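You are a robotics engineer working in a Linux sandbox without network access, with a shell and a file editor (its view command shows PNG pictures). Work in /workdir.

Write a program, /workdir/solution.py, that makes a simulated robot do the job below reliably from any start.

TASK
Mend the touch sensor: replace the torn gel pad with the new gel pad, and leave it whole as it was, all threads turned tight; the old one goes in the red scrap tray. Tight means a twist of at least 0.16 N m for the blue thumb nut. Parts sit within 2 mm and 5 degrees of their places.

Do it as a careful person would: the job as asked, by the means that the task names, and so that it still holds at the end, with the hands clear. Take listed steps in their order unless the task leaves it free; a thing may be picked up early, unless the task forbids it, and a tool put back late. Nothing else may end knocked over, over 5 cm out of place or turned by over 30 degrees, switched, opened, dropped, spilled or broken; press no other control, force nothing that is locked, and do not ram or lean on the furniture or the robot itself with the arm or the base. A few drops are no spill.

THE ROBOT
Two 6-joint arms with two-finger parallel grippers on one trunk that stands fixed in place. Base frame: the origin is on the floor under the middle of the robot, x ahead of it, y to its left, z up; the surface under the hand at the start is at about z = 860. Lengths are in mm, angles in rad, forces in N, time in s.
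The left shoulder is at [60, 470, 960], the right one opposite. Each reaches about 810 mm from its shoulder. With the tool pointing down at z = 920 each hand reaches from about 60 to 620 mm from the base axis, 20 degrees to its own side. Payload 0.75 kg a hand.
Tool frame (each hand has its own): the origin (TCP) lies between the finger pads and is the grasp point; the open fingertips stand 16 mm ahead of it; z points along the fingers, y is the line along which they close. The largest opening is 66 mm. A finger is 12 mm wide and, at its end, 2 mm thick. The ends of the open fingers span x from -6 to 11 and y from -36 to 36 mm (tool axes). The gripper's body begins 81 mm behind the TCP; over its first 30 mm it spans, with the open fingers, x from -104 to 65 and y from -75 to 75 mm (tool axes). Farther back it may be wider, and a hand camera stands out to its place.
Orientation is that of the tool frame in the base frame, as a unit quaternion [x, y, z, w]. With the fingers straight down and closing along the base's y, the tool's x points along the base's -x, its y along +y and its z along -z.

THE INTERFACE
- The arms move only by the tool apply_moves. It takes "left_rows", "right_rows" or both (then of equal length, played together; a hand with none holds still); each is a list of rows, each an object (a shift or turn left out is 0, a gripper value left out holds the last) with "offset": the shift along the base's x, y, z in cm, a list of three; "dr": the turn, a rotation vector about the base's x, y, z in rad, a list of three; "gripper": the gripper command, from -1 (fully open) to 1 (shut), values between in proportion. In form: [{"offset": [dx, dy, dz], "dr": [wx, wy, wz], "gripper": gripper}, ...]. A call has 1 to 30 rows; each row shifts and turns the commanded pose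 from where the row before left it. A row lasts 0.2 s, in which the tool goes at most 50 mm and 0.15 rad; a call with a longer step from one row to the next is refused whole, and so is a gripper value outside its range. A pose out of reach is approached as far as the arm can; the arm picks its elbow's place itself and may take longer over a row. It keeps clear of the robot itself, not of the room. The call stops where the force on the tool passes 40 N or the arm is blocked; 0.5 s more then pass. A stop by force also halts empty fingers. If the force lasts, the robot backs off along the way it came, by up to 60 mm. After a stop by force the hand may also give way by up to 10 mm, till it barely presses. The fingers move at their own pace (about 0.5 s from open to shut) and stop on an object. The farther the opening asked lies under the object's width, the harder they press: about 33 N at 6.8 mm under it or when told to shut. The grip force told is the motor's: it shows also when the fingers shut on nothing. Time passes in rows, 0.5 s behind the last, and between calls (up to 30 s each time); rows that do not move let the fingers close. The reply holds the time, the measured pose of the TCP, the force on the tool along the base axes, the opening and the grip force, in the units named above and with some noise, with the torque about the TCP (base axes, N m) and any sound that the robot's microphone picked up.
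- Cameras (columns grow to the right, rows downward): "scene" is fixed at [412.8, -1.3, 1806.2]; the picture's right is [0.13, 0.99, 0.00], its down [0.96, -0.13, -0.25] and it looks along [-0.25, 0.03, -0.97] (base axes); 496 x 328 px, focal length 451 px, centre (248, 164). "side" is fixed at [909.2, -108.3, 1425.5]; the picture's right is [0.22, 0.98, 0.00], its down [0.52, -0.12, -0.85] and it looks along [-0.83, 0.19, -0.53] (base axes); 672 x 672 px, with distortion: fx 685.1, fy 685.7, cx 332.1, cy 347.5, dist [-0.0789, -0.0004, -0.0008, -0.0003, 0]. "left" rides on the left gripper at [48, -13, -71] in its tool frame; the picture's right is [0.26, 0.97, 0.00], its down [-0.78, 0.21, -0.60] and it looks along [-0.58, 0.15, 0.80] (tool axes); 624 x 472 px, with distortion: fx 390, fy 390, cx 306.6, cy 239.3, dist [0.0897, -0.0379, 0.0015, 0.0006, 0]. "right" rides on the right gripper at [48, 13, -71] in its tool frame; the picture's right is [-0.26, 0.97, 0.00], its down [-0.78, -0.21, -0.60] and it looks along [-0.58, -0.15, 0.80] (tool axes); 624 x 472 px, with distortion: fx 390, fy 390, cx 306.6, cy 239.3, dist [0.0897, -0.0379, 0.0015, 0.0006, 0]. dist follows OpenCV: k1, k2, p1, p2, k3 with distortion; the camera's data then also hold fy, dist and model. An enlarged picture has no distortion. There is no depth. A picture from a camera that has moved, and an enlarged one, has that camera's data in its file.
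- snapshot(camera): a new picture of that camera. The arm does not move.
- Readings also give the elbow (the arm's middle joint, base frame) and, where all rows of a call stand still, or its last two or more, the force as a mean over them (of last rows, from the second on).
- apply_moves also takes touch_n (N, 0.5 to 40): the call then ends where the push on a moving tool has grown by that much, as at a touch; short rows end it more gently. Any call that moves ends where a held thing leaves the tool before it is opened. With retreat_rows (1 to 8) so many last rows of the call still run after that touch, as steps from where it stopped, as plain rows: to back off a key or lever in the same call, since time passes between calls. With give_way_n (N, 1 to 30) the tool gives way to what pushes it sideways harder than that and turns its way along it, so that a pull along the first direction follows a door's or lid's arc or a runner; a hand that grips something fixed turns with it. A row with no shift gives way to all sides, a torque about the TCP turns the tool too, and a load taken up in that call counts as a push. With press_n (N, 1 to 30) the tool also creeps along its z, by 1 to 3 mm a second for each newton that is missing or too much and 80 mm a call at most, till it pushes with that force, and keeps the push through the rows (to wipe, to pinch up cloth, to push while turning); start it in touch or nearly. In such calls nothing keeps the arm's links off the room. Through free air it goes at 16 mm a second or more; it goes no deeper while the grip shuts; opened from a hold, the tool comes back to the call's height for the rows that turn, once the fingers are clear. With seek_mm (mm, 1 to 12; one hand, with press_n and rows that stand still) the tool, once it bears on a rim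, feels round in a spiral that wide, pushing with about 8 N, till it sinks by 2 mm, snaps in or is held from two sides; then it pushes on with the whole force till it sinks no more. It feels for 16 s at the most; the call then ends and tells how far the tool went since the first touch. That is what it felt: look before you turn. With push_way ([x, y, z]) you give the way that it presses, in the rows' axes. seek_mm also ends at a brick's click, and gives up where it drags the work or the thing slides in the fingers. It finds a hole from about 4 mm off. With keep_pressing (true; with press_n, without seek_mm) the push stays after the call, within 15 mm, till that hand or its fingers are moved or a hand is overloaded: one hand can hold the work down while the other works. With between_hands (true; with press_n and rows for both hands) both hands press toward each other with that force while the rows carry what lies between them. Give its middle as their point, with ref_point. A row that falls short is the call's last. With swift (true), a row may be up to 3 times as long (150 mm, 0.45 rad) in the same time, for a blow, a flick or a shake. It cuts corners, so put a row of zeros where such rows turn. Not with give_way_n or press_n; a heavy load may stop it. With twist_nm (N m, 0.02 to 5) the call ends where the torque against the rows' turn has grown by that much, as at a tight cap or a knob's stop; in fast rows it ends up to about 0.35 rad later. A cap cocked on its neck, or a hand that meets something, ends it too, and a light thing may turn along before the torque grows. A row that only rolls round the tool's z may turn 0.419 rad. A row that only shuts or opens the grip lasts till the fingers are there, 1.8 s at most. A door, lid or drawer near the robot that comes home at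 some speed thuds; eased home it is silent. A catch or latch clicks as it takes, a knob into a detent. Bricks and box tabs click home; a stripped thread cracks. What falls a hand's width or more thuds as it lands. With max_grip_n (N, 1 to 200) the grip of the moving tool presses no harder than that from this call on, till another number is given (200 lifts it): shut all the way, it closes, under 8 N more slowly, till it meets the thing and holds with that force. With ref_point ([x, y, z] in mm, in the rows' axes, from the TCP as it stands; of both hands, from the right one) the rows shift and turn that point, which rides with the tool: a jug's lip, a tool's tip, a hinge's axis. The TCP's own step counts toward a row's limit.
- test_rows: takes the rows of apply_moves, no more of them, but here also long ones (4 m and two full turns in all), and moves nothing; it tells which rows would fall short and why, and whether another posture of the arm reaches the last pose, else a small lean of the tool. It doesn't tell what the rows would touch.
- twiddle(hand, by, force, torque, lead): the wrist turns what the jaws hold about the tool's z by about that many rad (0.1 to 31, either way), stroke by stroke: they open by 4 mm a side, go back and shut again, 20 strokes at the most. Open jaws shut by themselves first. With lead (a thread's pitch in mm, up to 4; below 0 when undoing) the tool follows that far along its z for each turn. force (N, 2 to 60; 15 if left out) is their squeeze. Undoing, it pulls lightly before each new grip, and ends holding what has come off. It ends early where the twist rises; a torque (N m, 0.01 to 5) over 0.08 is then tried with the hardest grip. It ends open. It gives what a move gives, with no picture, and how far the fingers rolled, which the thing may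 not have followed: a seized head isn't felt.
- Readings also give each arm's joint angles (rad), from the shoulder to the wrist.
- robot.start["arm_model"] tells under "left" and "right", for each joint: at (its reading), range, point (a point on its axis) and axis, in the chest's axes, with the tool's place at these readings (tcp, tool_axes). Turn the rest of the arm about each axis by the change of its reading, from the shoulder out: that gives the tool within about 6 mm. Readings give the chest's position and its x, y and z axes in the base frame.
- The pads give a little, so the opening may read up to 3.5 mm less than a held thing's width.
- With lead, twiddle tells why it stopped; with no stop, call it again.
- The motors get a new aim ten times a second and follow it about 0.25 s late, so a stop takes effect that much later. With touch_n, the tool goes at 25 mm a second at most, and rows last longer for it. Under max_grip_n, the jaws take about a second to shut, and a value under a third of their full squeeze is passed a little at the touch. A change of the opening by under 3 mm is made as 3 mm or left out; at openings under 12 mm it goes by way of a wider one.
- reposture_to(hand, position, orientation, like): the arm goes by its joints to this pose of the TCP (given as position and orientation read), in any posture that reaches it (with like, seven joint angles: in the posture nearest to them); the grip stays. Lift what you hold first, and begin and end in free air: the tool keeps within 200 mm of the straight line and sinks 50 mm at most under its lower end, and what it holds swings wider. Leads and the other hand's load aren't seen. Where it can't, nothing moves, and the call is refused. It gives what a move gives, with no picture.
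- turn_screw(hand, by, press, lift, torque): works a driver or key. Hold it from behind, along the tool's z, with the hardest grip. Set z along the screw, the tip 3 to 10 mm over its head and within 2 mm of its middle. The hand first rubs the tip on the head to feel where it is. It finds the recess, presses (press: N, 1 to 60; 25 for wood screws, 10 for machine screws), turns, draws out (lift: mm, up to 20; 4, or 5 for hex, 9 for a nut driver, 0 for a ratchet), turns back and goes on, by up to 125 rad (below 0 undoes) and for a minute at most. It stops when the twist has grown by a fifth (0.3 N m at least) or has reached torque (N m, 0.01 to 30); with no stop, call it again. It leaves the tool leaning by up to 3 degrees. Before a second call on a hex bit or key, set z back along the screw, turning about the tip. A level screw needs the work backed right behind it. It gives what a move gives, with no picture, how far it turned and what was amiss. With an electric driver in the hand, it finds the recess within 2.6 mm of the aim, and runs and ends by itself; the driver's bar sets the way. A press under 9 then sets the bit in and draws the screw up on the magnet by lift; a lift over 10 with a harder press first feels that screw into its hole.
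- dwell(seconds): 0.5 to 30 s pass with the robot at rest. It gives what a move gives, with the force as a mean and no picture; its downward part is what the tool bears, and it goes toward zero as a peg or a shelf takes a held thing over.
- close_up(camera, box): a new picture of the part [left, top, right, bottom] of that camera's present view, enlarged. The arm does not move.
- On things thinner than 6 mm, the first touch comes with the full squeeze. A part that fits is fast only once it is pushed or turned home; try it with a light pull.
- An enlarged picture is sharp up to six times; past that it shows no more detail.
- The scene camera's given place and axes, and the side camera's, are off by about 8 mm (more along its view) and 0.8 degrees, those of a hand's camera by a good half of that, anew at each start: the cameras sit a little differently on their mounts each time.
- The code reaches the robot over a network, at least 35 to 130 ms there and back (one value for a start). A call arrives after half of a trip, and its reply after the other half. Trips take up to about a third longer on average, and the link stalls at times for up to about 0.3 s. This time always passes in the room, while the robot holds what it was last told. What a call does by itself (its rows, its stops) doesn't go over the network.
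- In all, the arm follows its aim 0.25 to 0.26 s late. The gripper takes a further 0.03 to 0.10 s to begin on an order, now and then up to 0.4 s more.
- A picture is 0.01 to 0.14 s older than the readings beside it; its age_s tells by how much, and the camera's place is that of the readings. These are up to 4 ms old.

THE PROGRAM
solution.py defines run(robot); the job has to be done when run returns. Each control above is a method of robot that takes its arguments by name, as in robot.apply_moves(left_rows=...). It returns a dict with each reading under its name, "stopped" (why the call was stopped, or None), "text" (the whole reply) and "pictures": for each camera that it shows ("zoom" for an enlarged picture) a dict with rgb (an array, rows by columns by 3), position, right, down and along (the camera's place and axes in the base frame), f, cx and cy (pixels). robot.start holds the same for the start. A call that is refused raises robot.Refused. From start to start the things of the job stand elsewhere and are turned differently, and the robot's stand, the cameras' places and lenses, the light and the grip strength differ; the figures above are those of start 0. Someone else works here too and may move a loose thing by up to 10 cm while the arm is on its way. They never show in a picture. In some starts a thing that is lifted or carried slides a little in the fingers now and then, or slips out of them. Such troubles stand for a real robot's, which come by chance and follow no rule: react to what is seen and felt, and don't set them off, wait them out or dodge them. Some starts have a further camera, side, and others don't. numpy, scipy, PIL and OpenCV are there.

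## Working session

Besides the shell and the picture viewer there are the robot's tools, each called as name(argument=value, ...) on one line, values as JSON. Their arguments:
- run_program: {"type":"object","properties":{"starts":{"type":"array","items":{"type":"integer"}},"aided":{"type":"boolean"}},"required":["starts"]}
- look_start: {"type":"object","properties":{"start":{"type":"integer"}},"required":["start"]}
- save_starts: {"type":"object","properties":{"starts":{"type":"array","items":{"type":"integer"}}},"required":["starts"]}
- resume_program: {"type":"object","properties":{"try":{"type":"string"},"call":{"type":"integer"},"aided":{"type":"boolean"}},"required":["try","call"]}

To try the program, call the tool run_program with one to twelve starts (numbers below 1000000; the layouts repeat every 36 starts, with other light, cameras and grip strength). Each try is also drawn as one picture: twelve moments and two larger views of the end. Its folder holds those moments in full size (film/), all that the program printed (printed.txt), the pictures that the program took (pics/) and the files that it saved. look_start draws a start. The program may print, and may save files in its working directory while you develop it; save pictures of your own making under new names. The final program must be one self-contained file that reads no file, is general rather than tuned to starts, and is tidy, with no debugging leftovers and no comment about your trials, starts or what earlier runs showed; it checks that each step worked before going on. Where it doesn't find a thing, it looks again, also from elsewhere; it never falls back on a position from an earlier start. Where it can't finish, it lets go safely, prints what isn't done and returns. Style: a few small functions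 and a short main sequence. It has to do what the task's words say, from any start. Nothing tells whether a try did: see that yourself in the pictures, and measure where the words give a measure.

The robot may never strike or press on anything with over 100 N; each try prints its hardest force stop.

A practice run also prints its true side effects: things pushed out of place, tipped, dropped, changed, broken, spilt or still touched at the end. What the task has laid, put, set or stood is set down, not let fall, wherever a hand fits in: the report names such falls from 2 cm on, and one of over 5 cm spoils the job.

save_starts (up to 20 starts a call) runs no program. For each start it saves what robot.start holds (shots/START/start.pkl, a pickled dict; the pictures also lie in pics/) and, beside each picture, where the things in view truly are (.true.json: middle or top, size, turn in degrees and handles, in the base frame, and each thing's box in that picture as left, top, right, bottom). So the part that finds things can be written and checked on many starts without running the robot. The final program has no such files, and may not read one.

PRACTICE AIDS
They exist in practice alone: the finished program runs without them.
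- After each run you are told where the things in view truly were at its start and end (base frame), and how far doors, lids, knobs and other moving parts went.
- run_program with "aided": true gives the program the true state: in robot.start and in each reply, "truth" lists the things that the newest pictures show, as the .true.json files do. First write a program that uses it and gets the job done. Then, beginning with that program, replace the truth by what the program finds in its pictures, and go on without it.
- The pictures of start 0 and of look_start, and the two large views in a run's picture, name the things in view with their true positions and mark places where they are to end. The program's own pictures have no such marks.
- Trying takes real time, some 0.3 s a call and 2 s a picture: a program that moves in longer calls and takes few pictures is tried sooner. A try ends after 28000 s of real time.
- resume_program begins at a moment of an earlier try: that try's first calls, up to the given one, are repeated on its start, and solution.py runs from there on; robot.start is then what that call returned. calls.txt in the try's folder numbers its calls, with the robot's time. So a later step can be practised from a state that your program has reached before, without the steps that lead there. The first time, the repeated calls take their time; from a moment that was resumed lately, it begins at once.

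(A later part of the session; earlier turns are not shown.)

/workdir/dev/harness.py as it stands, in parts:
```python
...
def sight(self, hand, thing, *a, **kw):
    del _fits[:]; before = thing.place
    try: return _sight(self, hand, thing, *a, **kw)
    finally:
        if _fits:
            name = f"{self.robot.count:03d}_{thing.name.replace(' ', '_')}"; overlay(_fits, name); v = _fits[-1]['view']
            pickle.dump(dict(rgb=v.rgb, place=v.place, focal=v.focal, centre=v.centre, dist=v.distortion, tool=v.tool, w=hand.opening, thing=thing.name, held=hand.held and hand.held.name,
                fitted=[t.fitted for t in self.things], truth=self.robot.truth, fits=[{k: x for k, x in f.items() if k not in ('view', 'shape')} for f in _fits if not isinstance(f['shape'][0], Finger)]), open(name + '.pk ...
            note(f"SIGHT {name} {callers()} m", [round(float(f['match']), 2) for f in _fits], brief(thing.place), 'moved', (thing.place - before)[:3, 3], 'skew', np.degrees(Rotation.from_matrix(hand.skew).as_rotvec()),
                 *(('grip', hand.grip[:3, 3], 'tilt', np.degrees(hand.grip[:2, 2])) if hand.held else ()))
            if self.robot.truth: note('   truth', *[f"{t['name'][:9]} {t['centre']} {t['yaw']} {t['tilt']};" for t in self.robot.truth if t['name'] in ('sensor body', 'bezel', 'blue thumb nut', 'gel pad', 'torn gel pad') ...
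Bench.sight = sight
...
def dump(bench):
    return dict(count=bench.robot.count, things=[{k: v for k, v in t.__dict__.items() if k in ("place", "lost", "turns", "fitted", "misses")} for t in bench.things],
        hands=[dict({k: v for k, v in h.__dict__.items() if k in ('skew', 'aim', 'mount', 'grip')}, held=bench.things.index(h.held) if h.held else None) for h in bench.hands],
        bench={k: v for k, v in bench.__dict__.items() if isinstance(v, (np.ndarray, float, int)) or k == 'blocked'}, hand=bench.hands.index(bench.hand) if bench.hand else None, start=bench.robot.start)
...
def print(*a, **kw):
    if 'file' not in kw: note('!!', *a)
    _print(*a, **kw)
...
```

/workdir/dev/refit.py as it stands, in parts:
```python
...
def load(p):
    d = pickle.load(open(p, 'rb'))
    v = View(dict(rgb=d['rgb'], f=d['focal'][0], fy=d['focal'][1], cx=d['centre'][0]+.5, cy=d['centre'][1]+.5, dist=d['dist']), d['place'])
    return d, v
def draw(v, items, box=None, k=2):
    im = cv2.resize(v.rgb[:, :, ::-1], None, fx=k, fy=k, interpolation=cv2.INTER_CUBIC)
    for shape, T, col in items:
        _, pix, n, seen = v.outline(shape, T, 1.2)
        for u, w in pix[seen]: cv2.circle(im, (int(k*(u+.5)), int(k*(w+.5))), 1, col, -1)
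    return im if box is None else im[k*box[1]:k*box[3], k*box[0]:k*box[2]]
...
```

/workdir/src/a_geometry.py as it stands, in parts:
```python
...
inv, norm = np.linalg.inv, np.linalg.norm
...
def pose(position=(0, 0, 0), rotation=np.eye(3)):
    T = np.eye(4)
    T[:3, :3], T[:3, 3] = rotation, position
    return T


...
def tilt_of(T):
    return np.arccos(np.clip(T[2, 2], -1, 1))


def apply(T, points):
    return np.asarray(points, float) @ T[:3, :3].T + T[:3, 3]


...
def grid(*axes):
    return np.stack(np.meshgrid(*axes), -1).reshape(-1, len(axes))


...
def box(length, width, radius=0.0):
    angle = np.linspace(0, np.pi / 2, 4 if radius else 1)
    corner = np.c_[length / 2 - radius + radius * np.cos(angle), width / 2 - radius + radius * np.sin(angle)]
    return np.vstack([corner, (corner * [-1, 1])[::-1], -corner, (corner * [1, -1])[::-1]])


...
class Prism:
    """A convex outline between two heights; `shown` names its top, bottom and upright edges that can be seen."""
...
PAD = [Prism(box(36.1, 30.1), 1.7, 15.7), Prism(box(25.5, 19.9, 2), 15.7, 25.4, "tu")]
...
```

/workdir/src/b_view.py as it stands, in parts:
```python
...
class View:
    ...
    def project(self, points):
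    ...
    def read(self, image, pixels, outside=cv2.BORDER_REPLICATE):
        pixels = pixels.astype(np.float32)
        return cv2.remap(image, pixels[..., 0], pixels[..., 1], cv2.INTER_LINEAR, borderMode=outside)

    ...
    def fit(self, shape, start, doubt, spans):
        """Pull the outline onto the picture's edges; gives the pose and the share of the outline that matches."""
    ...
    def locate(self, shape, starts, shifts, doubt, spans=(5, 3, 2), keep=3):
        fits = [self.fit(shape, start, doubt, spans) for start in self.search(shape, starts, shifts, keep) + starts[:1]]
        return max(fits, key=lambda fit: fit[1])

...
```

View /workdir/t.png

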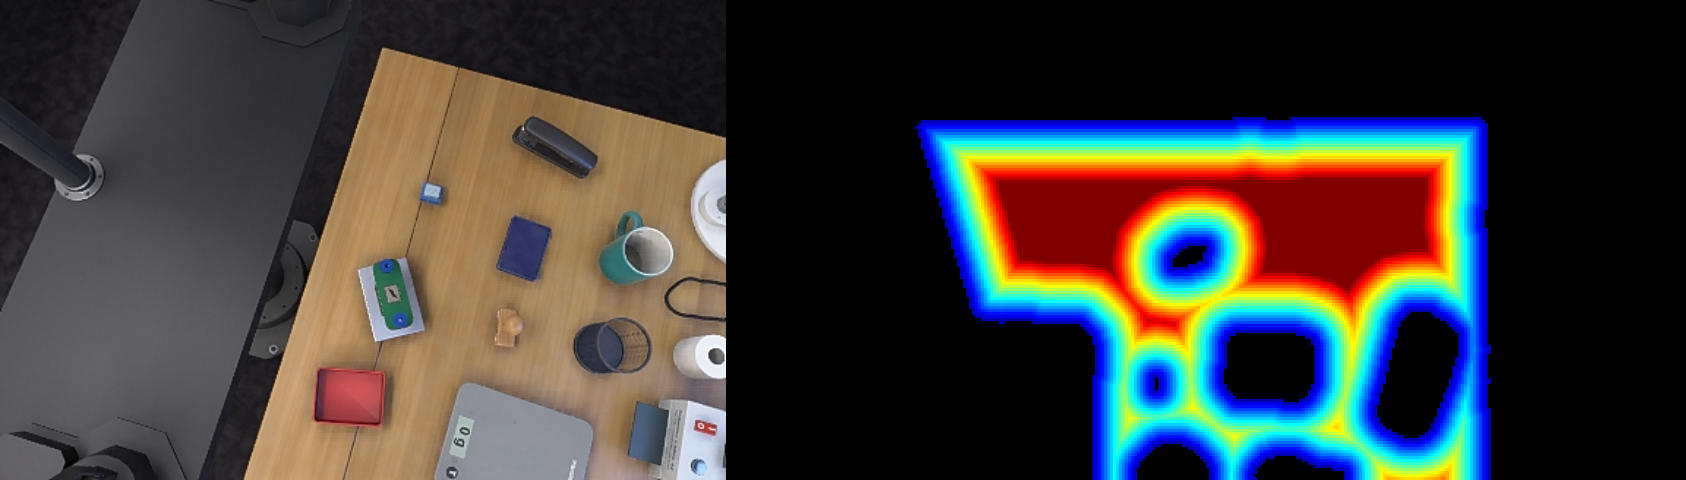

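```bash
cd /workdir && cat dev/refit.py; for r in 124 141 144 146 150; do echo == $r; grep -E "^!! (Trouble|Not)|^===" runs/033_start$r/log.txt | cut -c1-120 | tail -14; done
```

```text
import sys, pickle, glob, numpy as np, cv2
exec(''.join(open(f'/workdir/src/{n}.py').read() for n in ('a_geometry','b_view','c_hand','d_bench')))
np.set_printoptions(precision=1, suppress=True, linewidth=200)
SH = {'torn pad': PAD, 'new pad': PAD, 'bezel': BEZEL, 'nut': NUT, 'tray': TRAY}
def load(p):
    d = pickle.load(open(p, 'rb'))
    v = View(dict(rgb=d['rgb'], f=d['focal'][0], fy=d['focal'][1], cx=d['centre'][0]+.5, cy=d['centre'][1]+.5, dist=d['dist']), d['place'])
    return d, v
def draw(v, items, box=None, k=2):
    im = cv2.resize(v.rgb[:, :, ::-1], None, fx=k, fy=k, interpolation=cv2.INTER_CUBIC)
    for shape, T, col in items:
        _, pix, n, seen = v.outline(shape, T, 1.2)
        for u, w in pix[seen]: cv2.circle(im, (int(k*(u+.5)), int(k*(w+.5))), 1, col, -1)
    return im if box is None else im[k*box[1]:k*box[3], k*box[0]:k*box[2]]
def unswing(d, v):
    """camera pose at the time of the fits"""
    mount = inv(d['tool']) @ d['place']
    return mount
def full(fitted):
    rests = [None, None, (BEZEL, (0,0,66)), (NUT, (-43,0,74)), (NUT, (43,0,74)), (PAD, (0,0,50)), (PAD, (0,0,50))]
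    return BODY + [p.moved(*r[1]) for f, r in zip(fitted, rests) if f and r for p in r[0]]
== 124
!! Trouble: the torn pad is not where it was
=== STEP 5 fit the new pad (call 378)
!! Trouble: TEST DROP new pad at [400.  140.1  89.7]
!! Trouble: the new pad is not where it was
!! Trouble: something is in the way of the left hand
!! Trouble: the left hand stopped in row 1 (left hand): the force on the tool passed its limit at 44 N (the readings are
!! Trouble: the left hand stopped in row 1 (left hand): the force on the tool passed its limit at 43 N (the readings are
!! Trouble: the left hand stopped in row 1 (left hand): the force on the tool passed its limit at 40 N (the readings are
!! Trouble: the left hand stopped in row 1 (left hand): the force on the tool passed its limit at 40 N (the readings are
!! Trouble: something is in the way of the left hand
!! Trouble: the left hand stopped in row 1 (left hand): the force on the tool passed its limit at 43 N (the readings are
!! Trouble: the left hand stopped in row 1 (left hand): the force on the tool passed its limit at 44 N (the readings are
!! Not done: fit the new pad
=== END (call 586)
== 141
=== STEP 3 take the bezel off (call 233)
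=== STEP 4 put the torn pad in the tray (call 261)
!! Trouble: TEST DROP torn pad at [358.4 176.  135.1]
!! Trouble: the torn pad is not where it was
!! Trouble: the torn pad is not where it was
!! Trouble: the torn pad is not where it was
!! Trouble: the torn pad is not where it was
!! Trouble: the torn pad is not where it was
!! Trouble: the torn pad is not where it was
!! Trouble: the torn pad is not where it was
!! Trouble: the torn pad is not where it was
!! Trouble: the torn pad is not where it was
!! Not done: put the torn pad in the tray
=== END (call 501)
== 144
=== STEP 3 take the bezel off (call 239)
=== STEP 4 put the torn pad in the tray (call 266)
!! Trouble: TEST DROP torn pad at [327.   51.9 139. ]
!! Trouble: the torn pad is not to be found
!! Trouble: the torn pad is not to be found
!! Trouble: the torn pad is not to be found
!! Trouble: the torn pad is not to be found
!! Trouble: the torn pad is not to be found
!! Trouble: the torn pad is not where it was
!! Trouble: the torn pad is not where it was
!! Trouble: the torn pad is not where it was
!! Trouble: the torn pad is not where it was
!! Not done: put the torn pad in the tray
=== END (call 758)
== 146
=== STEP 4 put the torn pad in the tray (call 278)
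=== STEP 5 fit the new pad (call 309)
!! Trouble: TEST DROP new pad at [409.2 110.7  93.9]
!! Trouble: the fingers missed the new pad
!! Trouble: the new pad is not where it was
!! Trouble: the new pad is not where it was
!! Trouble: the new pad is not where it was
!! Trouble: the new pad is not where it was
!! Trouble: the new pad is not where it was
!! Trouble: the new pad is not where it was
!! Trouble: the new pad is not where it was
!! Trouble: the new pad is not where it was
!! Not done: fit the new pad
=== END (call 515)
== 150
=== STEP 4 put the torn pad in the tray (call 278)
=== STEP 5 fit the new pad (call 307)
!! Trouble: TEST DROP new pad at [412.1 148.9 141.4]
!! Trouble: the new pad is not where it was
!! Trouble: the new pad is not where it was
!! Trouble: the new pad is not where it was
!! Trouble: the new pad is not where it was
!! Trouble: the new pad is not where it was
!! Trouble: the new pad is not where it was
!! Trouble: the new pad is not where it was
!! Trouble: the new pad is not where it was
!! Trouble: the fingers missed the new pad
!! Not done: fit the new pad
=== END (call 665)
```

```bash
cd /workdir && cat > /tmp/u1.py <<'E'
exec(open('/workdir/dev/refit.py').read())
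import os
rows=[]
for p in sorted(glob.glob('runs/033_start*/*_pad.pkl')):
    d,v=load(p); name={'torn pad':'torn gel pad','new pad':'gel pad'}[d['thing']]
    t=[t for t in d['truth'] if t['name']==name]
    if not t: rows.append((p,None)); continue
    rows.append((p,t[0]))
import collections
last=None; ims=[]
for p,t in rows:
    if t is None: continue
    key=(p.split('/')[1],t['name'],tuple(np.round(np.array(t['centre'])/6)))
    if t['tilt']>5 and (key!=last):
        d,v=load(p); v.place=d['fits'][-1]['place']; u,w=v.project(np.array([t['centre']],float))[0]
        if 0<u<624 and 0<w<472:
            last=key
            im=cv2.copyMakeBorder(v.rgb[:,:,::-1],100,100,100,100,0); c=cv2.resize(im[int(w):int(w)+200,int(u):int(u)+200],(400,400),interpolation=cv2.INTER_CUBIC)
            cv2.putText(c,p[14:-4]+f" {t['tilt']}",(3,15),0,.5,(255,255,255),1); ims.append(c); print(p,t)
while len(ims)%4: ims.append(ims[0]*0)
cv2.imwrite('t.png',np.vstack([np.hstack(ims[i:i+4]) for i in range(0,len(ims),4)]))
print(len(rows), sum(t is None for _,t in rows))
E
python3 /tmp/u1.py
```

```text
runs/033_start141/290_torn_pad.pkl {'name': 'torn gel pad', 'centre': [366.0, 173.0, 932.0], 'size': [36.0, 30.0, 27.0], 'yaw': 11.0, 'tilt': 79, 'foot_top_z': [910.0, 955.0]}
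runs/033_start144/294_torn_pad.pkl {'name': 'torn gel pad', 'centre': [326.0, 62.0, 928.0], 'size': [36.0, 30.0, 27.0], 'yaw': -27.0, 'tilt': 90, 'foot_top_z': [910.0, 947.0]}
runs/033_start146/345_new_pad.pkl {'name': 'gel pad', 'centre': [422.0, 108.0, 928.0], 'size': [36.0, 30.0, 27.0], 'yaw': 63.0, 'tilt': 89, 'foot_top_z': [910.0, 946.0]}
runs/033_start146/401_new_pad.pkl {'name': 'gel pad', 'centre': [384.0, 199.0, 875.0], 'size': [36.0, 30.0, 27.0], 'yaw': -22.0, 'tilt': 90, 'foot_top_z': [860.0, 890.0]}
runs/033_start146/423_new_pad.pkl {'name': 'gel pad', 'centre': [325.0, 222.0, 875.0], 'size': [36.0, 30.0, 27.0], 'yaw': -22.0, 'tilt': 90, 'foot_top_z': [860.0, 890.0]}
runs/033_start150/340_new_pad.pkl {'name': 'gel pad', 'centre': [371.0, 161.0, 877.0], 'size': [36.0, 30.0, 27.0], 'yaw': 115.0, 'tilt': 114, 'foot_top_z': [855.0, 899.0]}
runs/033_start150/372_new_pad.pkl {'name': 'gel pad', 'centre': [349.0, 18.0, 878.0], 'size': [36.0, 30.0, 27.0], 'yaw': 124.0, 'tilt': 90, 'foot_top_z': [860.0, 896.0]}
runs/033_start150/434_new_pad.pkl {'name': 'gel pad', 'centre': [479.0, -311.0, 878.0], 'size': [36.0, 30.0, 27.0], 'yaw': -148.0, 'tilt': 90, 'foot_top_z': [860.0, 896.0]}
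runs/033_start150/480_new_pad.pkl {'name': 'gel pad', 'centre': [485.0, -307.0, 877.0], 'size': [36.0, 30.0, 27.0], 'yaw': -156.0, 'tilt': 114, 'foot_top_z': [855.0, 899.0]}
runs/033_start150/525_new_pad.pkl {'name': 'gel pad', 'centre': [476.0, -309.0, 878.0], 'size': [36.0, 30.0, 27.0], 'yaw': -158.0, 'tilt': 90, 'foot_top_z': [860.0, 896.0]}
runs/033_start150/568_new_pad.pkl {'name': 'gel pad', 'centre': [477.0, -310.0, 878.0], 'size': [36.0, 30.0, 27.0], 'yaw': -156.0, 'tilt': 90, 'foot_top_z': [860.0, 896.0]}
runs/033_start150/643_new_pad.pkl {'name': 'gel pad', 'centre': [485.0, -304.0, 877.0], 'size': [36.0, 30.0, 27.0], 'yaw': -157.0, 'tilt': 114, 'foot_top_z': [855.0, 899.0]}
357 0
```

View /workdir/t.png

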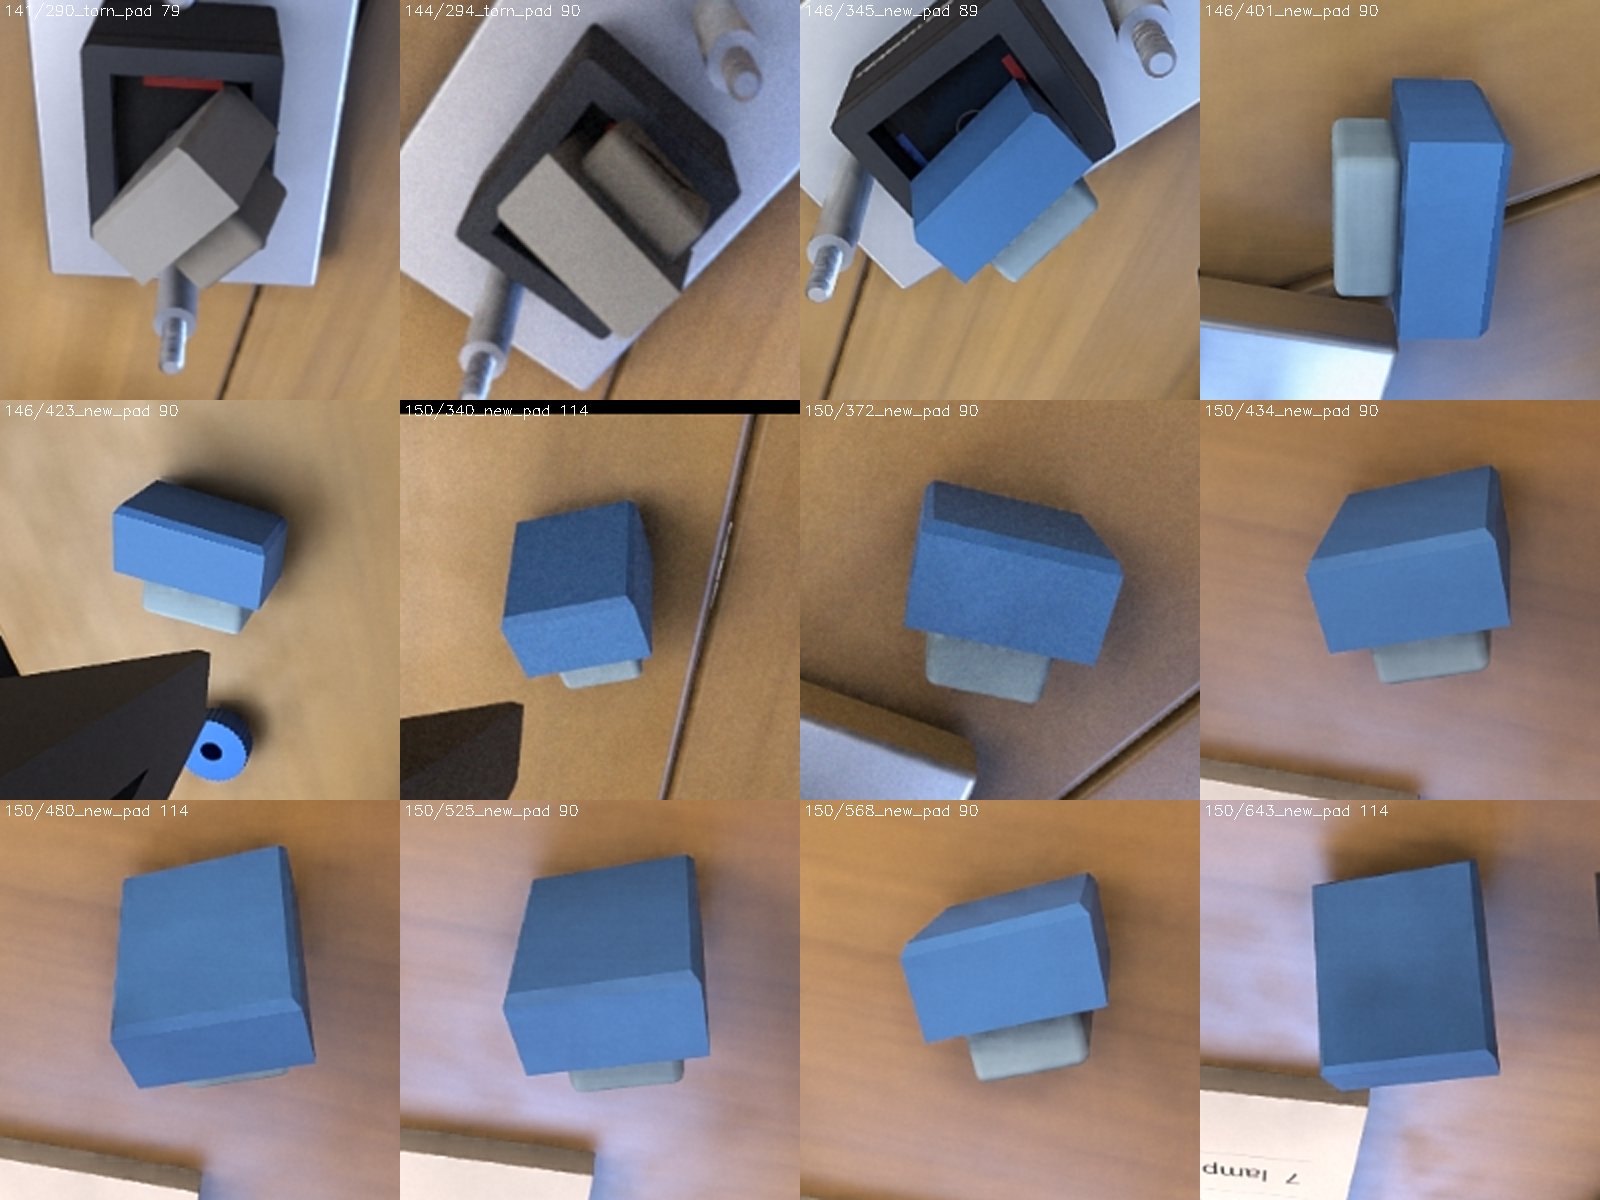

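```bash
cd /workdir && for f in runs/02[5-8]_start*/log.txt; do awk -v f=$(basename $(dirname $f)) '/^===/{s=$0} /^  [0-9]/{l=$0} /^!! Trouble/{ if ($0 ~ /left the|slipped|no longer|leaves|fell|not seen in/) print f, substr(s,5,30), "|", substr(l,1,75), "|", substr($0,12,110)}' $f; done | cut -c1-260; grep -l -i "pad" runs/0[01]*/printed.txt | wc -l; grep -ih "pad.*\(slip\|drop\|lost\|left\)" runs/0[012]*/printed.txt | cut -c1-100 | sort | uniq -c | sort -rn | head
```

```text
025_start39 STEP 3 take the bezel off (cal |   265 t352 l move<travel<set_down d[ 80.9 122.5 -15.7] r[-1.  -2.3 43.5]  - |  the left hand stopped in row 7 (left hand): the held thing left the tool; the commanded pose is now the measu
025_start39 STEP 6 put the bezel on (call  |   389 t508 l move<travel<set_down d[ 66.6 107.6  -2.8] r[ 5.2 -0.5 11.8]  - |  the left hand stopped in row 5 (left hand): the held thing left the tool; the commanded pose is now the measu
025_start48 STEP 4 put the torn pad in the |   330 t418 l move<travel<look_over d[-0.7  4.6 -8.6] r[ 1.5  1.6 -0.5]  ->  |  the torn pad is not seen in the fingers
025_start48 STEP 4 put the torn pad in the |   334 t421 l move<travel<look_over d[ 1.6 -1.5 -8.6] r[0. 0. 0.]  -> p[471. |  the torn pad is not seen in the fingers
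026_start73 STEP 1 undo the first nut (cal |   105 t135 l jaws<shut_on<comes_off d[0 0 0] r[0. 0. 0.] {'max_grip_n': 200 |  the left hand stopped in row 1 (left hand): the held thing left the tool; the commanded pose is now the measu
026_start79 STEP 8 put the second nut on ( |   677 t821 l move<travel<look_over d[-17.5 -15.9   4.8] r[-0.2 -3.8 -4.1]   |  the nut is not seen in the fingers
026_start84 STEP 6 put the bezel on (call  |   413 t504 l move<rise<travel d[  0.   0. 104.] r[0.3 1.  0.3]  -> p[378.3  |  the left hand stopped in row 4 (left hand): the held thing left the tool; the commanded pose is now the measu
026_start96 STEP 6 put the bezel on (call  |   349 t461 l move<travel<offer d[-40.9 -18.9 -10.8] r[-0.3  1.5 -4.5]  -> p |  the left hand stopped in row 3 (left hand): the held thing left the tool; the commanded pose is now the measu
027_start99 STEP 6 put the bezel on (call  |   462 t622 l glide<offer<fit d[ 0.3  0.  -4. ] r[0. 0. 0.]  -> p[272.8  53. |  the left hand stopped in row 1 (left hand): the held thing left the tool; the commanded pose is now the measu
028_start118 STEP 2 undo the second nut (ca |   249 t312 l move<travel<set_down d[  -0.1    2.2 -100.7] r[0. 0. 0.]  -> p |  the left hand stopped in row 5 (left hand): the held thing left the tool; the commanded pose is now the measu
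028_start121 STEP 4 put the torn pad in the |   363 t441 r move<rise<travel d[ 0.   0.  93.2] r[ 8.9 -5.4 -0.3]  -> p[350 |  the right hand stopped in row 1 (right hand): the held thing left the tool; the commanded pose is now the mea
028_start121 STEP 6 put the bezel on (call  |   466 t584 l move<travel<look_over d[ -58.9 -206.    -0.3] r[ -0.8  -1.5 -2 |  the left hand stopped in row 10 (left hand): the held thing left the tool; the commanded pose is now the meas
028_start131 STEP 7 screw the nuts on tight |   893 t1049 l roll<stroke<tighten d[0. 0. 0.] r[-0.2 -0.2 -8.6]  -> p[343.9 |  the left hand stopped in row 3 (left hand): the held thing left the tool; the commanded pose is now the measu
1
```

```bash
cd /workdir && cat > /tmp/u2.py <<'E'
exec(open('/workdir/dev/refit.py').read())
ims=[]
for p in ['141/290_torn','144/294_torn','146/401_new','150/434_new']:
    d,v=load(f'runs/033_start{p}_pad.pkl'); name={'torn pad':'torn gel pad','new pad':'gel pad'}[d['thing']]
    t=[t for t in d['truth'] if t['name']==name][0]
    v.place=d['fits'][-1]['place']; u,w=v.project(np.array([t['centre']],float))[0]
    im=cv2.copyMakeBorder(v.rgb[:,:,::-1],100,100,100,100,0); c=cv2.resize(im[int(w)+20:int(w)+180,int(u)+20:int(u)+180],(720,720),interpolation=cv2.INTER_CUBIC)
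    ims.append(c)
cv2.imwrite('t.png',np.vstack([np.hstack(ims[:2]),np.hstack(ims[2:])]))
E
python3 /tmp/u2.py; ls runs/033_start141/*torn* runs/033_start144/*torn*pkl | wc -l; nproc
```

```text
264
2
```

View /workdir/t.png

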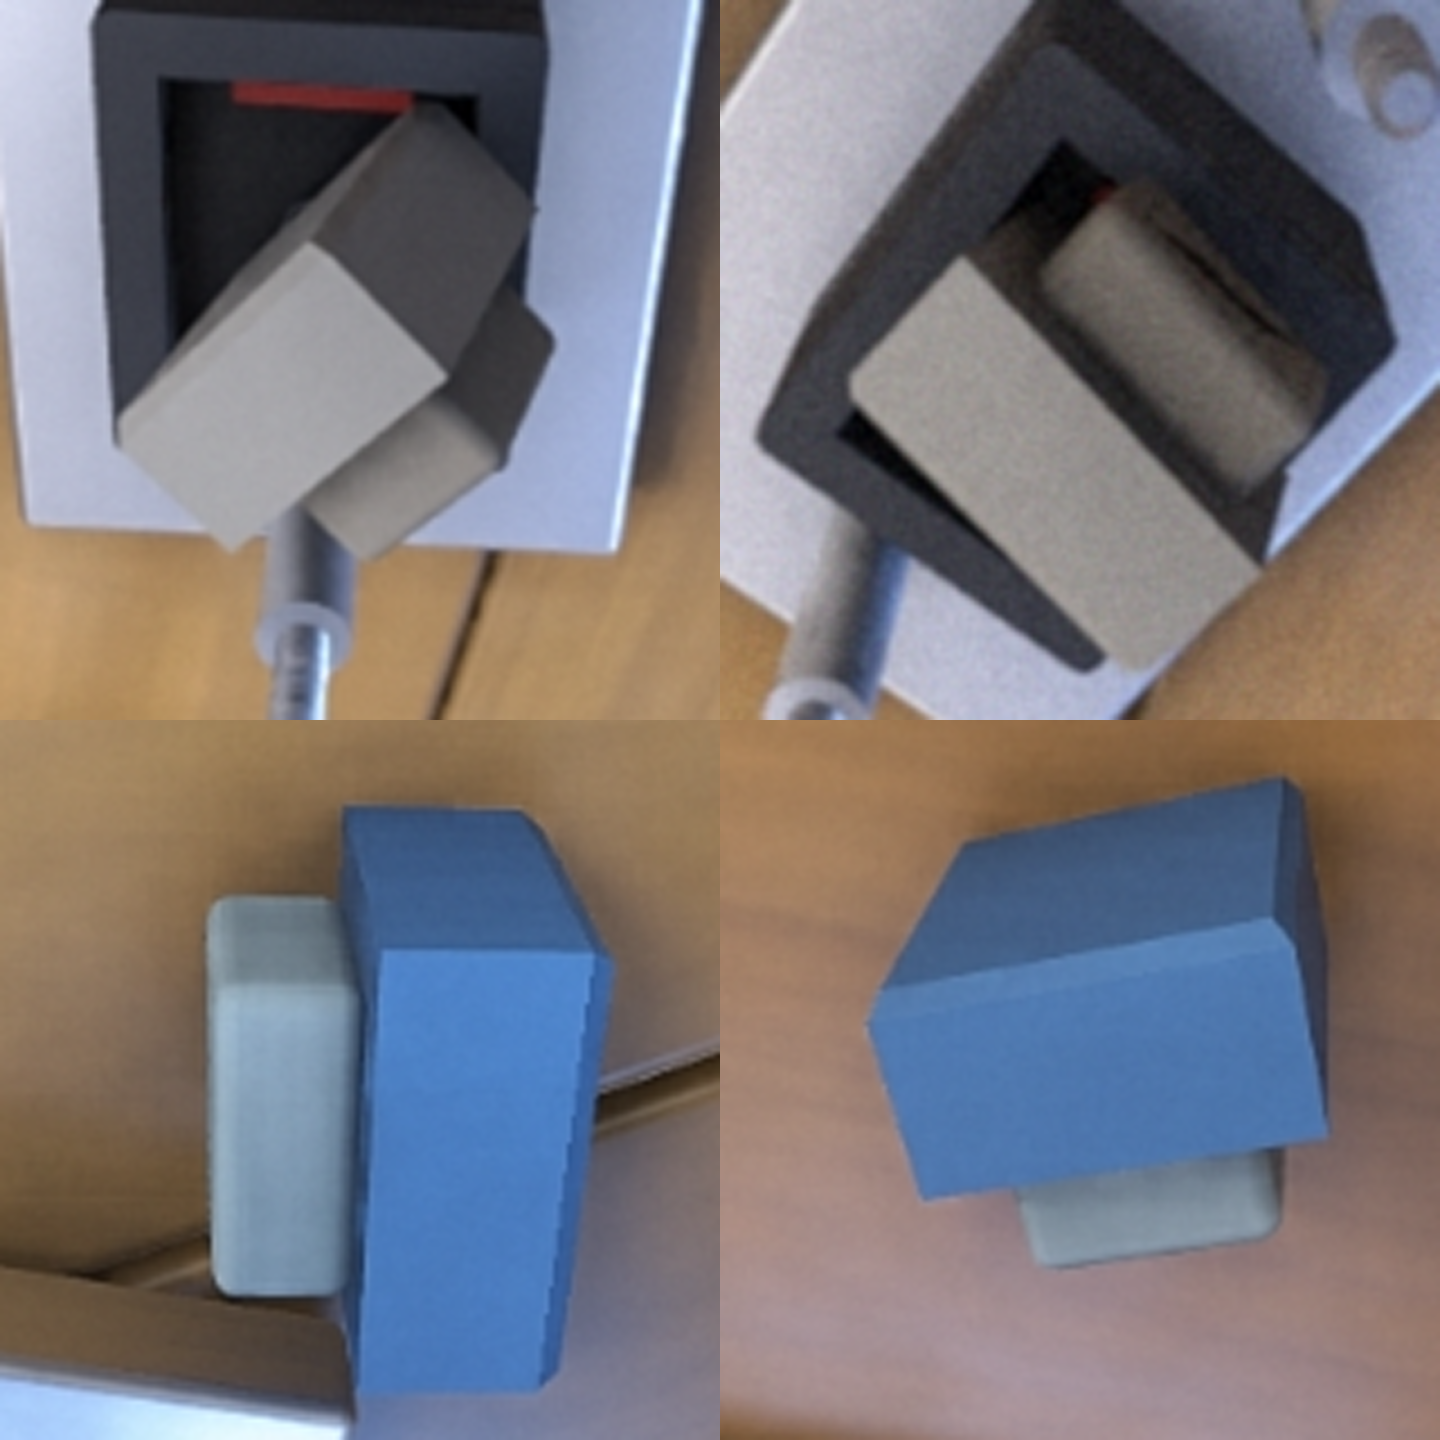

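```bash
cd /workdir && cat > /tmp/u3.py <<'E'
exec(open('/workdir/dev/refit.py').read())
keys=set(); out=[]
for p in sorted(glob.glob('runs/033_start*/*_pad.pkl')):
    d,v=load(p); name={'torn pad':'torn gel pad','new pad':'gel pad'}[d['thing']]
    t=[t for t in d['truth'] if t['name']==name][0]
    v.place=d['fits'][-1]['place']; u,w=v.project(np.array([t['centre']],float))[0]
    inside=20<u<604 and 20<w<452 and apply(inv(v.place),t['centre'])[2]>50
    key=(p.split('/')[1],t['name'],tuple(np.round(np.array(t['centre'])/8)),tuple(np.round(v.place[:3,3]/40)))
    if key in keys: continue
    keys.add(key); out.append((p,inside,t))
pickle.dump(out,open('/tmp/padset.pkl','wb'))
print(len(out), sum(o[1] for o in out), sum(o[1] and o[2]['tilt']>5 for o in out))
import collections
print(collections.Counter((o[0][14:17],o[1],o[2]['tilt']>5) for o in out))
d,v=load(out[0][0]); print(d.keys(), d['fits'][-1].keys()); print([t['name'] for t in d['truth']])
E
python3 /tmp/u3.py
```

```text
195 118 74
Counter({('144', np.False_, True): 30, ('141', np.False_, True): 29, ('150', np.True_, True): 28, ('144', np.True_, True): 18, ('146', np.True_, True): 15, ('141', np.True_, True): 13, ('124', np.True_, False): 12, ('150', np.False_, True): 9, ('152', np.True_, False): 8, ('140', np.True_, False): 6, ('147', np.True_, False): 6, ('124', np.False_, False): 4, ('134', np.True_, False): 3, ('143', np.True_, False): 3, ('146', np.True_, False): 3, ('150', np.True_, False): 3, ('152', np.False_, False): 3, ('146', np.False_, True): 2})
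dict_keys(['rgb', 'place', 'focal', 'centre', 'dist', 'tool', 'w', 'thing', 'held', 'fitted', 'truth', 'fits']) dict_keys(['place', 'starts', 'shifts', 'doubt', 'T', 'match', 'free'])
['sensor body', 'gel pad', 'bezel', 'blue thumb nut', 'blue thumb nut', 'torn gel pad', 'red scrap tray', 'scrap tray', 'kitchen scale tare button', 'rubber stamp', 'kitchen scale', 'notepad', 'ink pad']
```

```bash
cd /workdir && cat > /tmp/u4.py <<'E'
exec(open('/workdir/dev/refit.py').read())
import time
S=[o for o in pickle.load(open('/tmp/padset.pkl','rb')) if o[1]]
P2=[Prism(box(36.1, 30.1), 2, 15.8), Prism(box(25.5, 19.9, 2), 15.8, 26, "tu"), Prism(box(33,27),0,2,"")]
RS=Rotation.random(20000,random_state=0).as_matrix()
res=[]
for p,_,t in S:
    d,v=load(p); v.place=d['fits'][-1]['place']; v.free=d['fits'][0]['free'].copy()
    R=RS[abs(np.degrees(np.arccos(RS[:,2,2]))-t['tilt'])<(3 if t['tilt']>20 else 14)][:400]
    yaw=np.radians(t['yaw'])
    starts=[pose(t['centre'],r)@pose((0,0,-13.5)) for r in R]
    T,m=v.locate(P2,starts,grid(*[np.arange(-18,18.1,3)]*2,[-6,0,6]),np.repeat([10,.2],3),(10,7,5,3,2,2),16)
    res.append((p,T,m,t))
    print(p[14:-4],f"{m:.2f} old {v.fit(PAD,T,np.repeat([3,.05],3),(3,2,2))[1]:.2f} tilt {np.degrees(tilt_of(T)):.0f}/{t['tilt']}",apply(T,[0,0,13.5])-t['centre'],'dist',int(norm(v.place[:3,3]-t['centre'])),flush=True)
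pickle.dump(res,open('/tmp/padtrue.pkl','wb'))
E
time python3 /tmp/u4.py > /tmp/u4.txt; awk 'NR%2==0' /tmp/u4.txt
```

```text
124/318_torn_pad 0.88 old 0.91 tilt 1/0 [-4.7  2.6  2.5] dist 214
124/344_torn_pad 0.88 old 0.88 tilt 1/0 [ 3.  -0.6  5.3] dist 217
124/372_torn_pad 0.95 old 0.89 tilt 1/0 [ 0.2 -1.1  4.8] dist 122
124/383_new_pad 1.00 old 1.00 tilt 1/0 [-1.9  0.5  2.7] dist 216
124/414_new_pad 0.87 old 0.85 tilt 2/0 [ 2.1 -0.3  3. ] dist 169
124/448_new_pad 0.87 old 0.85 tilt 0/0 [-1.  -1.1  2.7] dist 115
134/300_new_pad 0.93 old 0.92 tilt 1/0 [2.7 2.7 2.7] dist 221
140/342_torn_pad 0.86 old 0.83 tilt 11/0 [ 1.9  0.4 -4.3] dist 135
140/352_new_pad 0.96 old 0.96 tilt 0/0 [-2.3  0.5  0.7] dist 133
140/382_new_pad 0.88 old 0.88 tilt 1/0 [-1.9  1.6  0.5] dist 180
141/290_torn_pad 0.64 old 0.60 tilt 75/79 [-0.8  5.9  8.2] dist 172
141/300_torn_pad 0.43 old 0.41 tilt 90/79 [-17.9 -15.9  -8.7] dist 238
141/331_torn_pad 0.80 old 0.70 tilt 80/79 [-6.8  2.4  3.7] dist 280
141/356_torn_pad 0.59 old 0.50 tilt 77/79 [ -1.6   1.6 -11.9] dist 241
141/434_torn_pad 0.75 old 0.83 tilt 80/79 [-9.5 -8.3 11.7] dist 208
141/444_torn_pad 0.61 old 0.58 tilt 78/79 [ 4.1 16.2 -7.6] dist 246
141/455_torn_pad 0.59 old 0.51 tilt 82/79 [-7.  -1.2  6. ] dist 220
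143/313_new_pad 0.99 old 0.99 tilt 2/0 [ 8.8 -4.5  0.9] dist 229
144/294_torn_pad 0.69 old 0.60 tilt 91/90 [ 3.9 -0.4  3.1] dist 164
144/300_torn_pad 0.65 old 0.65 tilt 90/90 [ 3.1 -4.5  1.6] dist 183
144/323_torn_pad 0.83 old 0.86 tilt 90/90 [13.3 -5.5  6.1] dist 204
144/329_torn_pad 0.88 old 0.85 tilt 93/90 [-0.9  5.7  3. ] dist 240
144/343_torn_pad 0.67 old 0.67 tilt 87/90 [ 5.1 -8.  -5.1] dist 219
144/366_torn_pad 0.75 old 0.75 tilt 91/90 [ 5.3 -3.3  0.5] dist 215
144/403_torn_pad 0.78 old 0.78 tilt 90/90 [ 7.2 -2.5 -5.7] dist 207
144/534_torn_pad 0.75 old 0.62 tilt 91/90 [ 3.4 -8.6 -1. ] dist 245
144/613_torn_pad 0.56 old 0.57 tilt 90/90 [ 20.8  15.8 -15. ] dist 231
146/309_torn_pad 0.92 old 0.90 tilt 1/0 [ 0.1  0.7 -2.2] dist 126
146/318_new_pad 0.99 old 0.99 tilt 1/0 [ 0.5 -1.5 -0.4] dist 128
146/350_new_pad 0.77 old 0.69 tilt 92/89 [ 5.2 -8.  11.1] dist 168
146/360_new_pad 0.82 old 0.69 tilt 90/89 [-0.9  0.6 -0.6] dist 161
146/379_new_pad 0.65 old 0.70 tilt 87/89 [-3.5 -9.1  9.6] dist 157
146/406_new_pad 0.67 old 0.66 tilt 87/90 [ 0.9  6.8 -6.6] dist 254
146/423_new_pad 0.97 old 0.76 tilt 90/90 [4.6 9.5 1. ] dist 237
146/430_new_pad 0.63 old 0.68 tilt 91/90 [-3.7  3.2  3.9] dist 112
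146/473_new_pad 0.82 old 0.84 tilt 91/90 [ 3.5  3.9 -0.5] dist 120
147/318_torn_pad 0.91 old 0.95 tilt 2/0 [-1.3 -0.5  0.9] dist 123
147/325_new_pad 0.95 old 0.95 tilt 1/0 [-1.8 -0.6  0.6] dist 134
147/354_new_pad 0.93 old 0.94 tilt 1/0 [-1.1 -3.4  1.1] dist 219
150/307_torn_pad 0.89 old 0.91 tilt 4/0 [-4.2  1.3  1.4] dist 134
150/321_new_pad 0.99 old 0.97 tilt 1/0 [-2.5 -0.1  2.8] dist 141
150/343_new_pad 0.85 old 0.73 tilt 114/114 [-3.8 -1.1  4. ] dist 220
150/372_new_pad 0.93 old 0.71 tilt 89/90 [-2.3  0.9  4.2] dist 139
150/396_new_pad 0.74 old 0.73 tilt 94/90 [-11.    0.1   3.2] dist 225
150/402_new_pad 0.89 old 0.75 tilt 94/90 [-13.9   0.9   1.5] dist 235
150/434_new_pad 0.84 old 0.68 tilt 92/90 [-4.7  3.4  0.7] dist 143
150/442_new_pad 0.88 old 0.76 tilt 93/90 [-12.5   9.3  -2.4] dist 230
150/452_new_pad 0.85 old 0.74 tilt 92/90 [-9.1  9.9 -0.5] dist 216
150/460_new_pad 0.86 old 0.67 tilt 92/90 [-4.9  3.9  0.4] dist 150
150/485_new_pad 0.00 old 0.00 tilt 113/114 [-12.8  15.9   0.8] dist 268
150/495_new_pad 0.93 old 0.77 tilt 116/114 [-10.2   9.6   0.1] dist 223
150/504_new_pad 0.83 old 0.83 tilt 117/114 [-5.4  3.5  1.2] dist 158
150/536_new_pad 0.74 old 0.70 tilt 91/90 [-1.4 12.1 15.6] dist 290
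150/610_new_pad 0.89 old 0.82 tilt 91/90 [-6.6 13.7  9.7] dist 274
150/648_new_pad 0.94 old 0.97 tilt 117/114 [-11.4  10.   -0.5] dist 246
152/323_new_pad 0.96 old 0.95 tilt 2/0 [1.4 3.9 0.8] dist 220
152/351_new_pad 1.00 old 1.00 tilt 0/0 [ 0.4 -4.   1.8] dist 223
152/385_new_pad 0.82 old 0.84 tilt 0/0 [ 1.1 -2.4  0.3] dist 131
152/409_new_pad 1.00 old 1.00 tilt 0/0 [-0.7 -2.4  1.2] dist 227
real	3m37.292s
user	3m36.772s
sys	0m0.395s
```

```bash
cd /workdir && cat > /tmp/u5.py <<'E'
exec(open('/workdir/dev/refit.py').read())
R=[r for r in pickle.load(open('/tmp/padtrue.pkl','rb')) if r[2]>0.58 and norm(apply(r[1],[0,0,13.5])-r[3]['centre'])<22]
V=[]
for p,T,m,t in R:
    d,v=load(p); v.place=d['fits'][-1]['place']; v.free=d['fits'][0]['free'].copy(); V.append([v,T,t['tilt']>5,p])
V=[x for i,x in enumerate(V) if x[2] or i%2==0]
def model(q):
    return [Prism(box(36.1, 30.1), q[0], q[1]), Prism(box(q[2], q[3], q[4]), q[1], q[5], "tu"), Prism(box(36.1-q[6],30.1-q[6]),q[7],q[0],"")]
def score(q,upd=False):
    s=model(q); ms=[]
    for x in V:
        T,m=x[0].fit(s,x[1],np.repeat([5,.1],3),(3,2)); ms.append(m)
        if upd: x[1]=T
    ms=np.array(ms); k=np.array([x[2] for x in V]); return ms[k].mean(), ms[~k].mean(), ms
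q=np.array([2,15.8,25.5,19.9,2,26,3,0.]); best=score(q,True); print(len(V),best[:2])
for st in (.6,.3):
  for i in range(8):
    for sg in (1,-1):
        while True:
            r=q.copy(); r[i]+=sg*st; s=score(r)
            if s[0]+.5*s[1]>best[0]+.5*best[1]+.001: q,best=r,s; score(q,True); print(q,best[:2],flush=True)
            else: break
print(np.sort(best[2]).round(2).tolist())
ims=[]
for i in np.argsort(best[2])[:12]:
    v,T,_,p=V[i]; u,w=v.project(apply(T,[[0,0,13]]))[0].astype(int); u=np.clip(u,80,544); w=np.clip(w,80,392)
    c=cv2.resize(draw(v,[(model(q),T,(0,255,255))],(u-80,w-80,u+80,w+80),3),(400,400)); cv2.putText(c,p[14:-4]+f" {best[2][i]:.2f}",(3,15),0,.5,(255,255,255),1); ims.append(c)
cv2.imwrite('t.png',np.vstack([np.hstack(ims[i:i+4]) for i in range(0,12,4)]))
E
time python3 /tmp/u5.py
```

```text
92 (np.float64(0.7795457573516307), np.float64(0.9301372222852864))
[ 1.4 15.8 25.5 19.9  2.  26.   3.   0. ] (np.float64(0.786936418978393), np.float64(0.9344089293136181))
[ 1.4 15.8 25.5 19.9  2.  26.   2.4  0. ] (np.float64(0.7905527970590159), np.float64(0.9326955334162639))
[ 1.4 15.8 25.5 19.9  2.  26.   2.4 -0.6] (np.float64(0.7964667685893305), np.float64(0.93307018656105))
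[ 1.1 15.8 25.5 19.9  2.  26.   2.4 -0.6] (np.float64(0.8005699197723876), np.float64(0.9319552377346119))
[0.53, 0.59, 0.6, 0.61, 0.62, 0.64, 0.64, 0.65, 0.65, 0.66, 0.66, 0.67, 0.67, 0.69, 0.7, 0.72, 0.72, 0.73, 0.74, 0.74, 0.75, 0.75, 0.77, 0.77, 0.77, 0.77, 0.77, 0.79, 0.8, 0.8, 0.8, 0.82, 0.82, 0.82, 0.82, 0.83, 0.83, 0.83, 0.84, 0.84, 0.85, 0.85, 0.85, 0.85, 0.85, 0.85, 0.85, 0.86, 0.86, 0.86, 0.86, 0.87, 0.87, 0.87, 0.88, 0.88, 0.88, 0.89, 0.89, 0.9, 0.9, 0.91, 0.91, 0.91, 0.91, 0.92, 0.92, 0.93, 0.93, 0.93, 0.93, 0.93, 0.93, 0.93, 0.94, 0.94, 0.94, 0.94, 0.94, 0.94, 0.95, 0.96, 0.97, 0.97, 0.97, 0.98, 0.98, 0.99, 0.99, 0.99, 1.0, 1.0]
real	0m12.062s
user	0m11.976s
sys	0m0.264s
```

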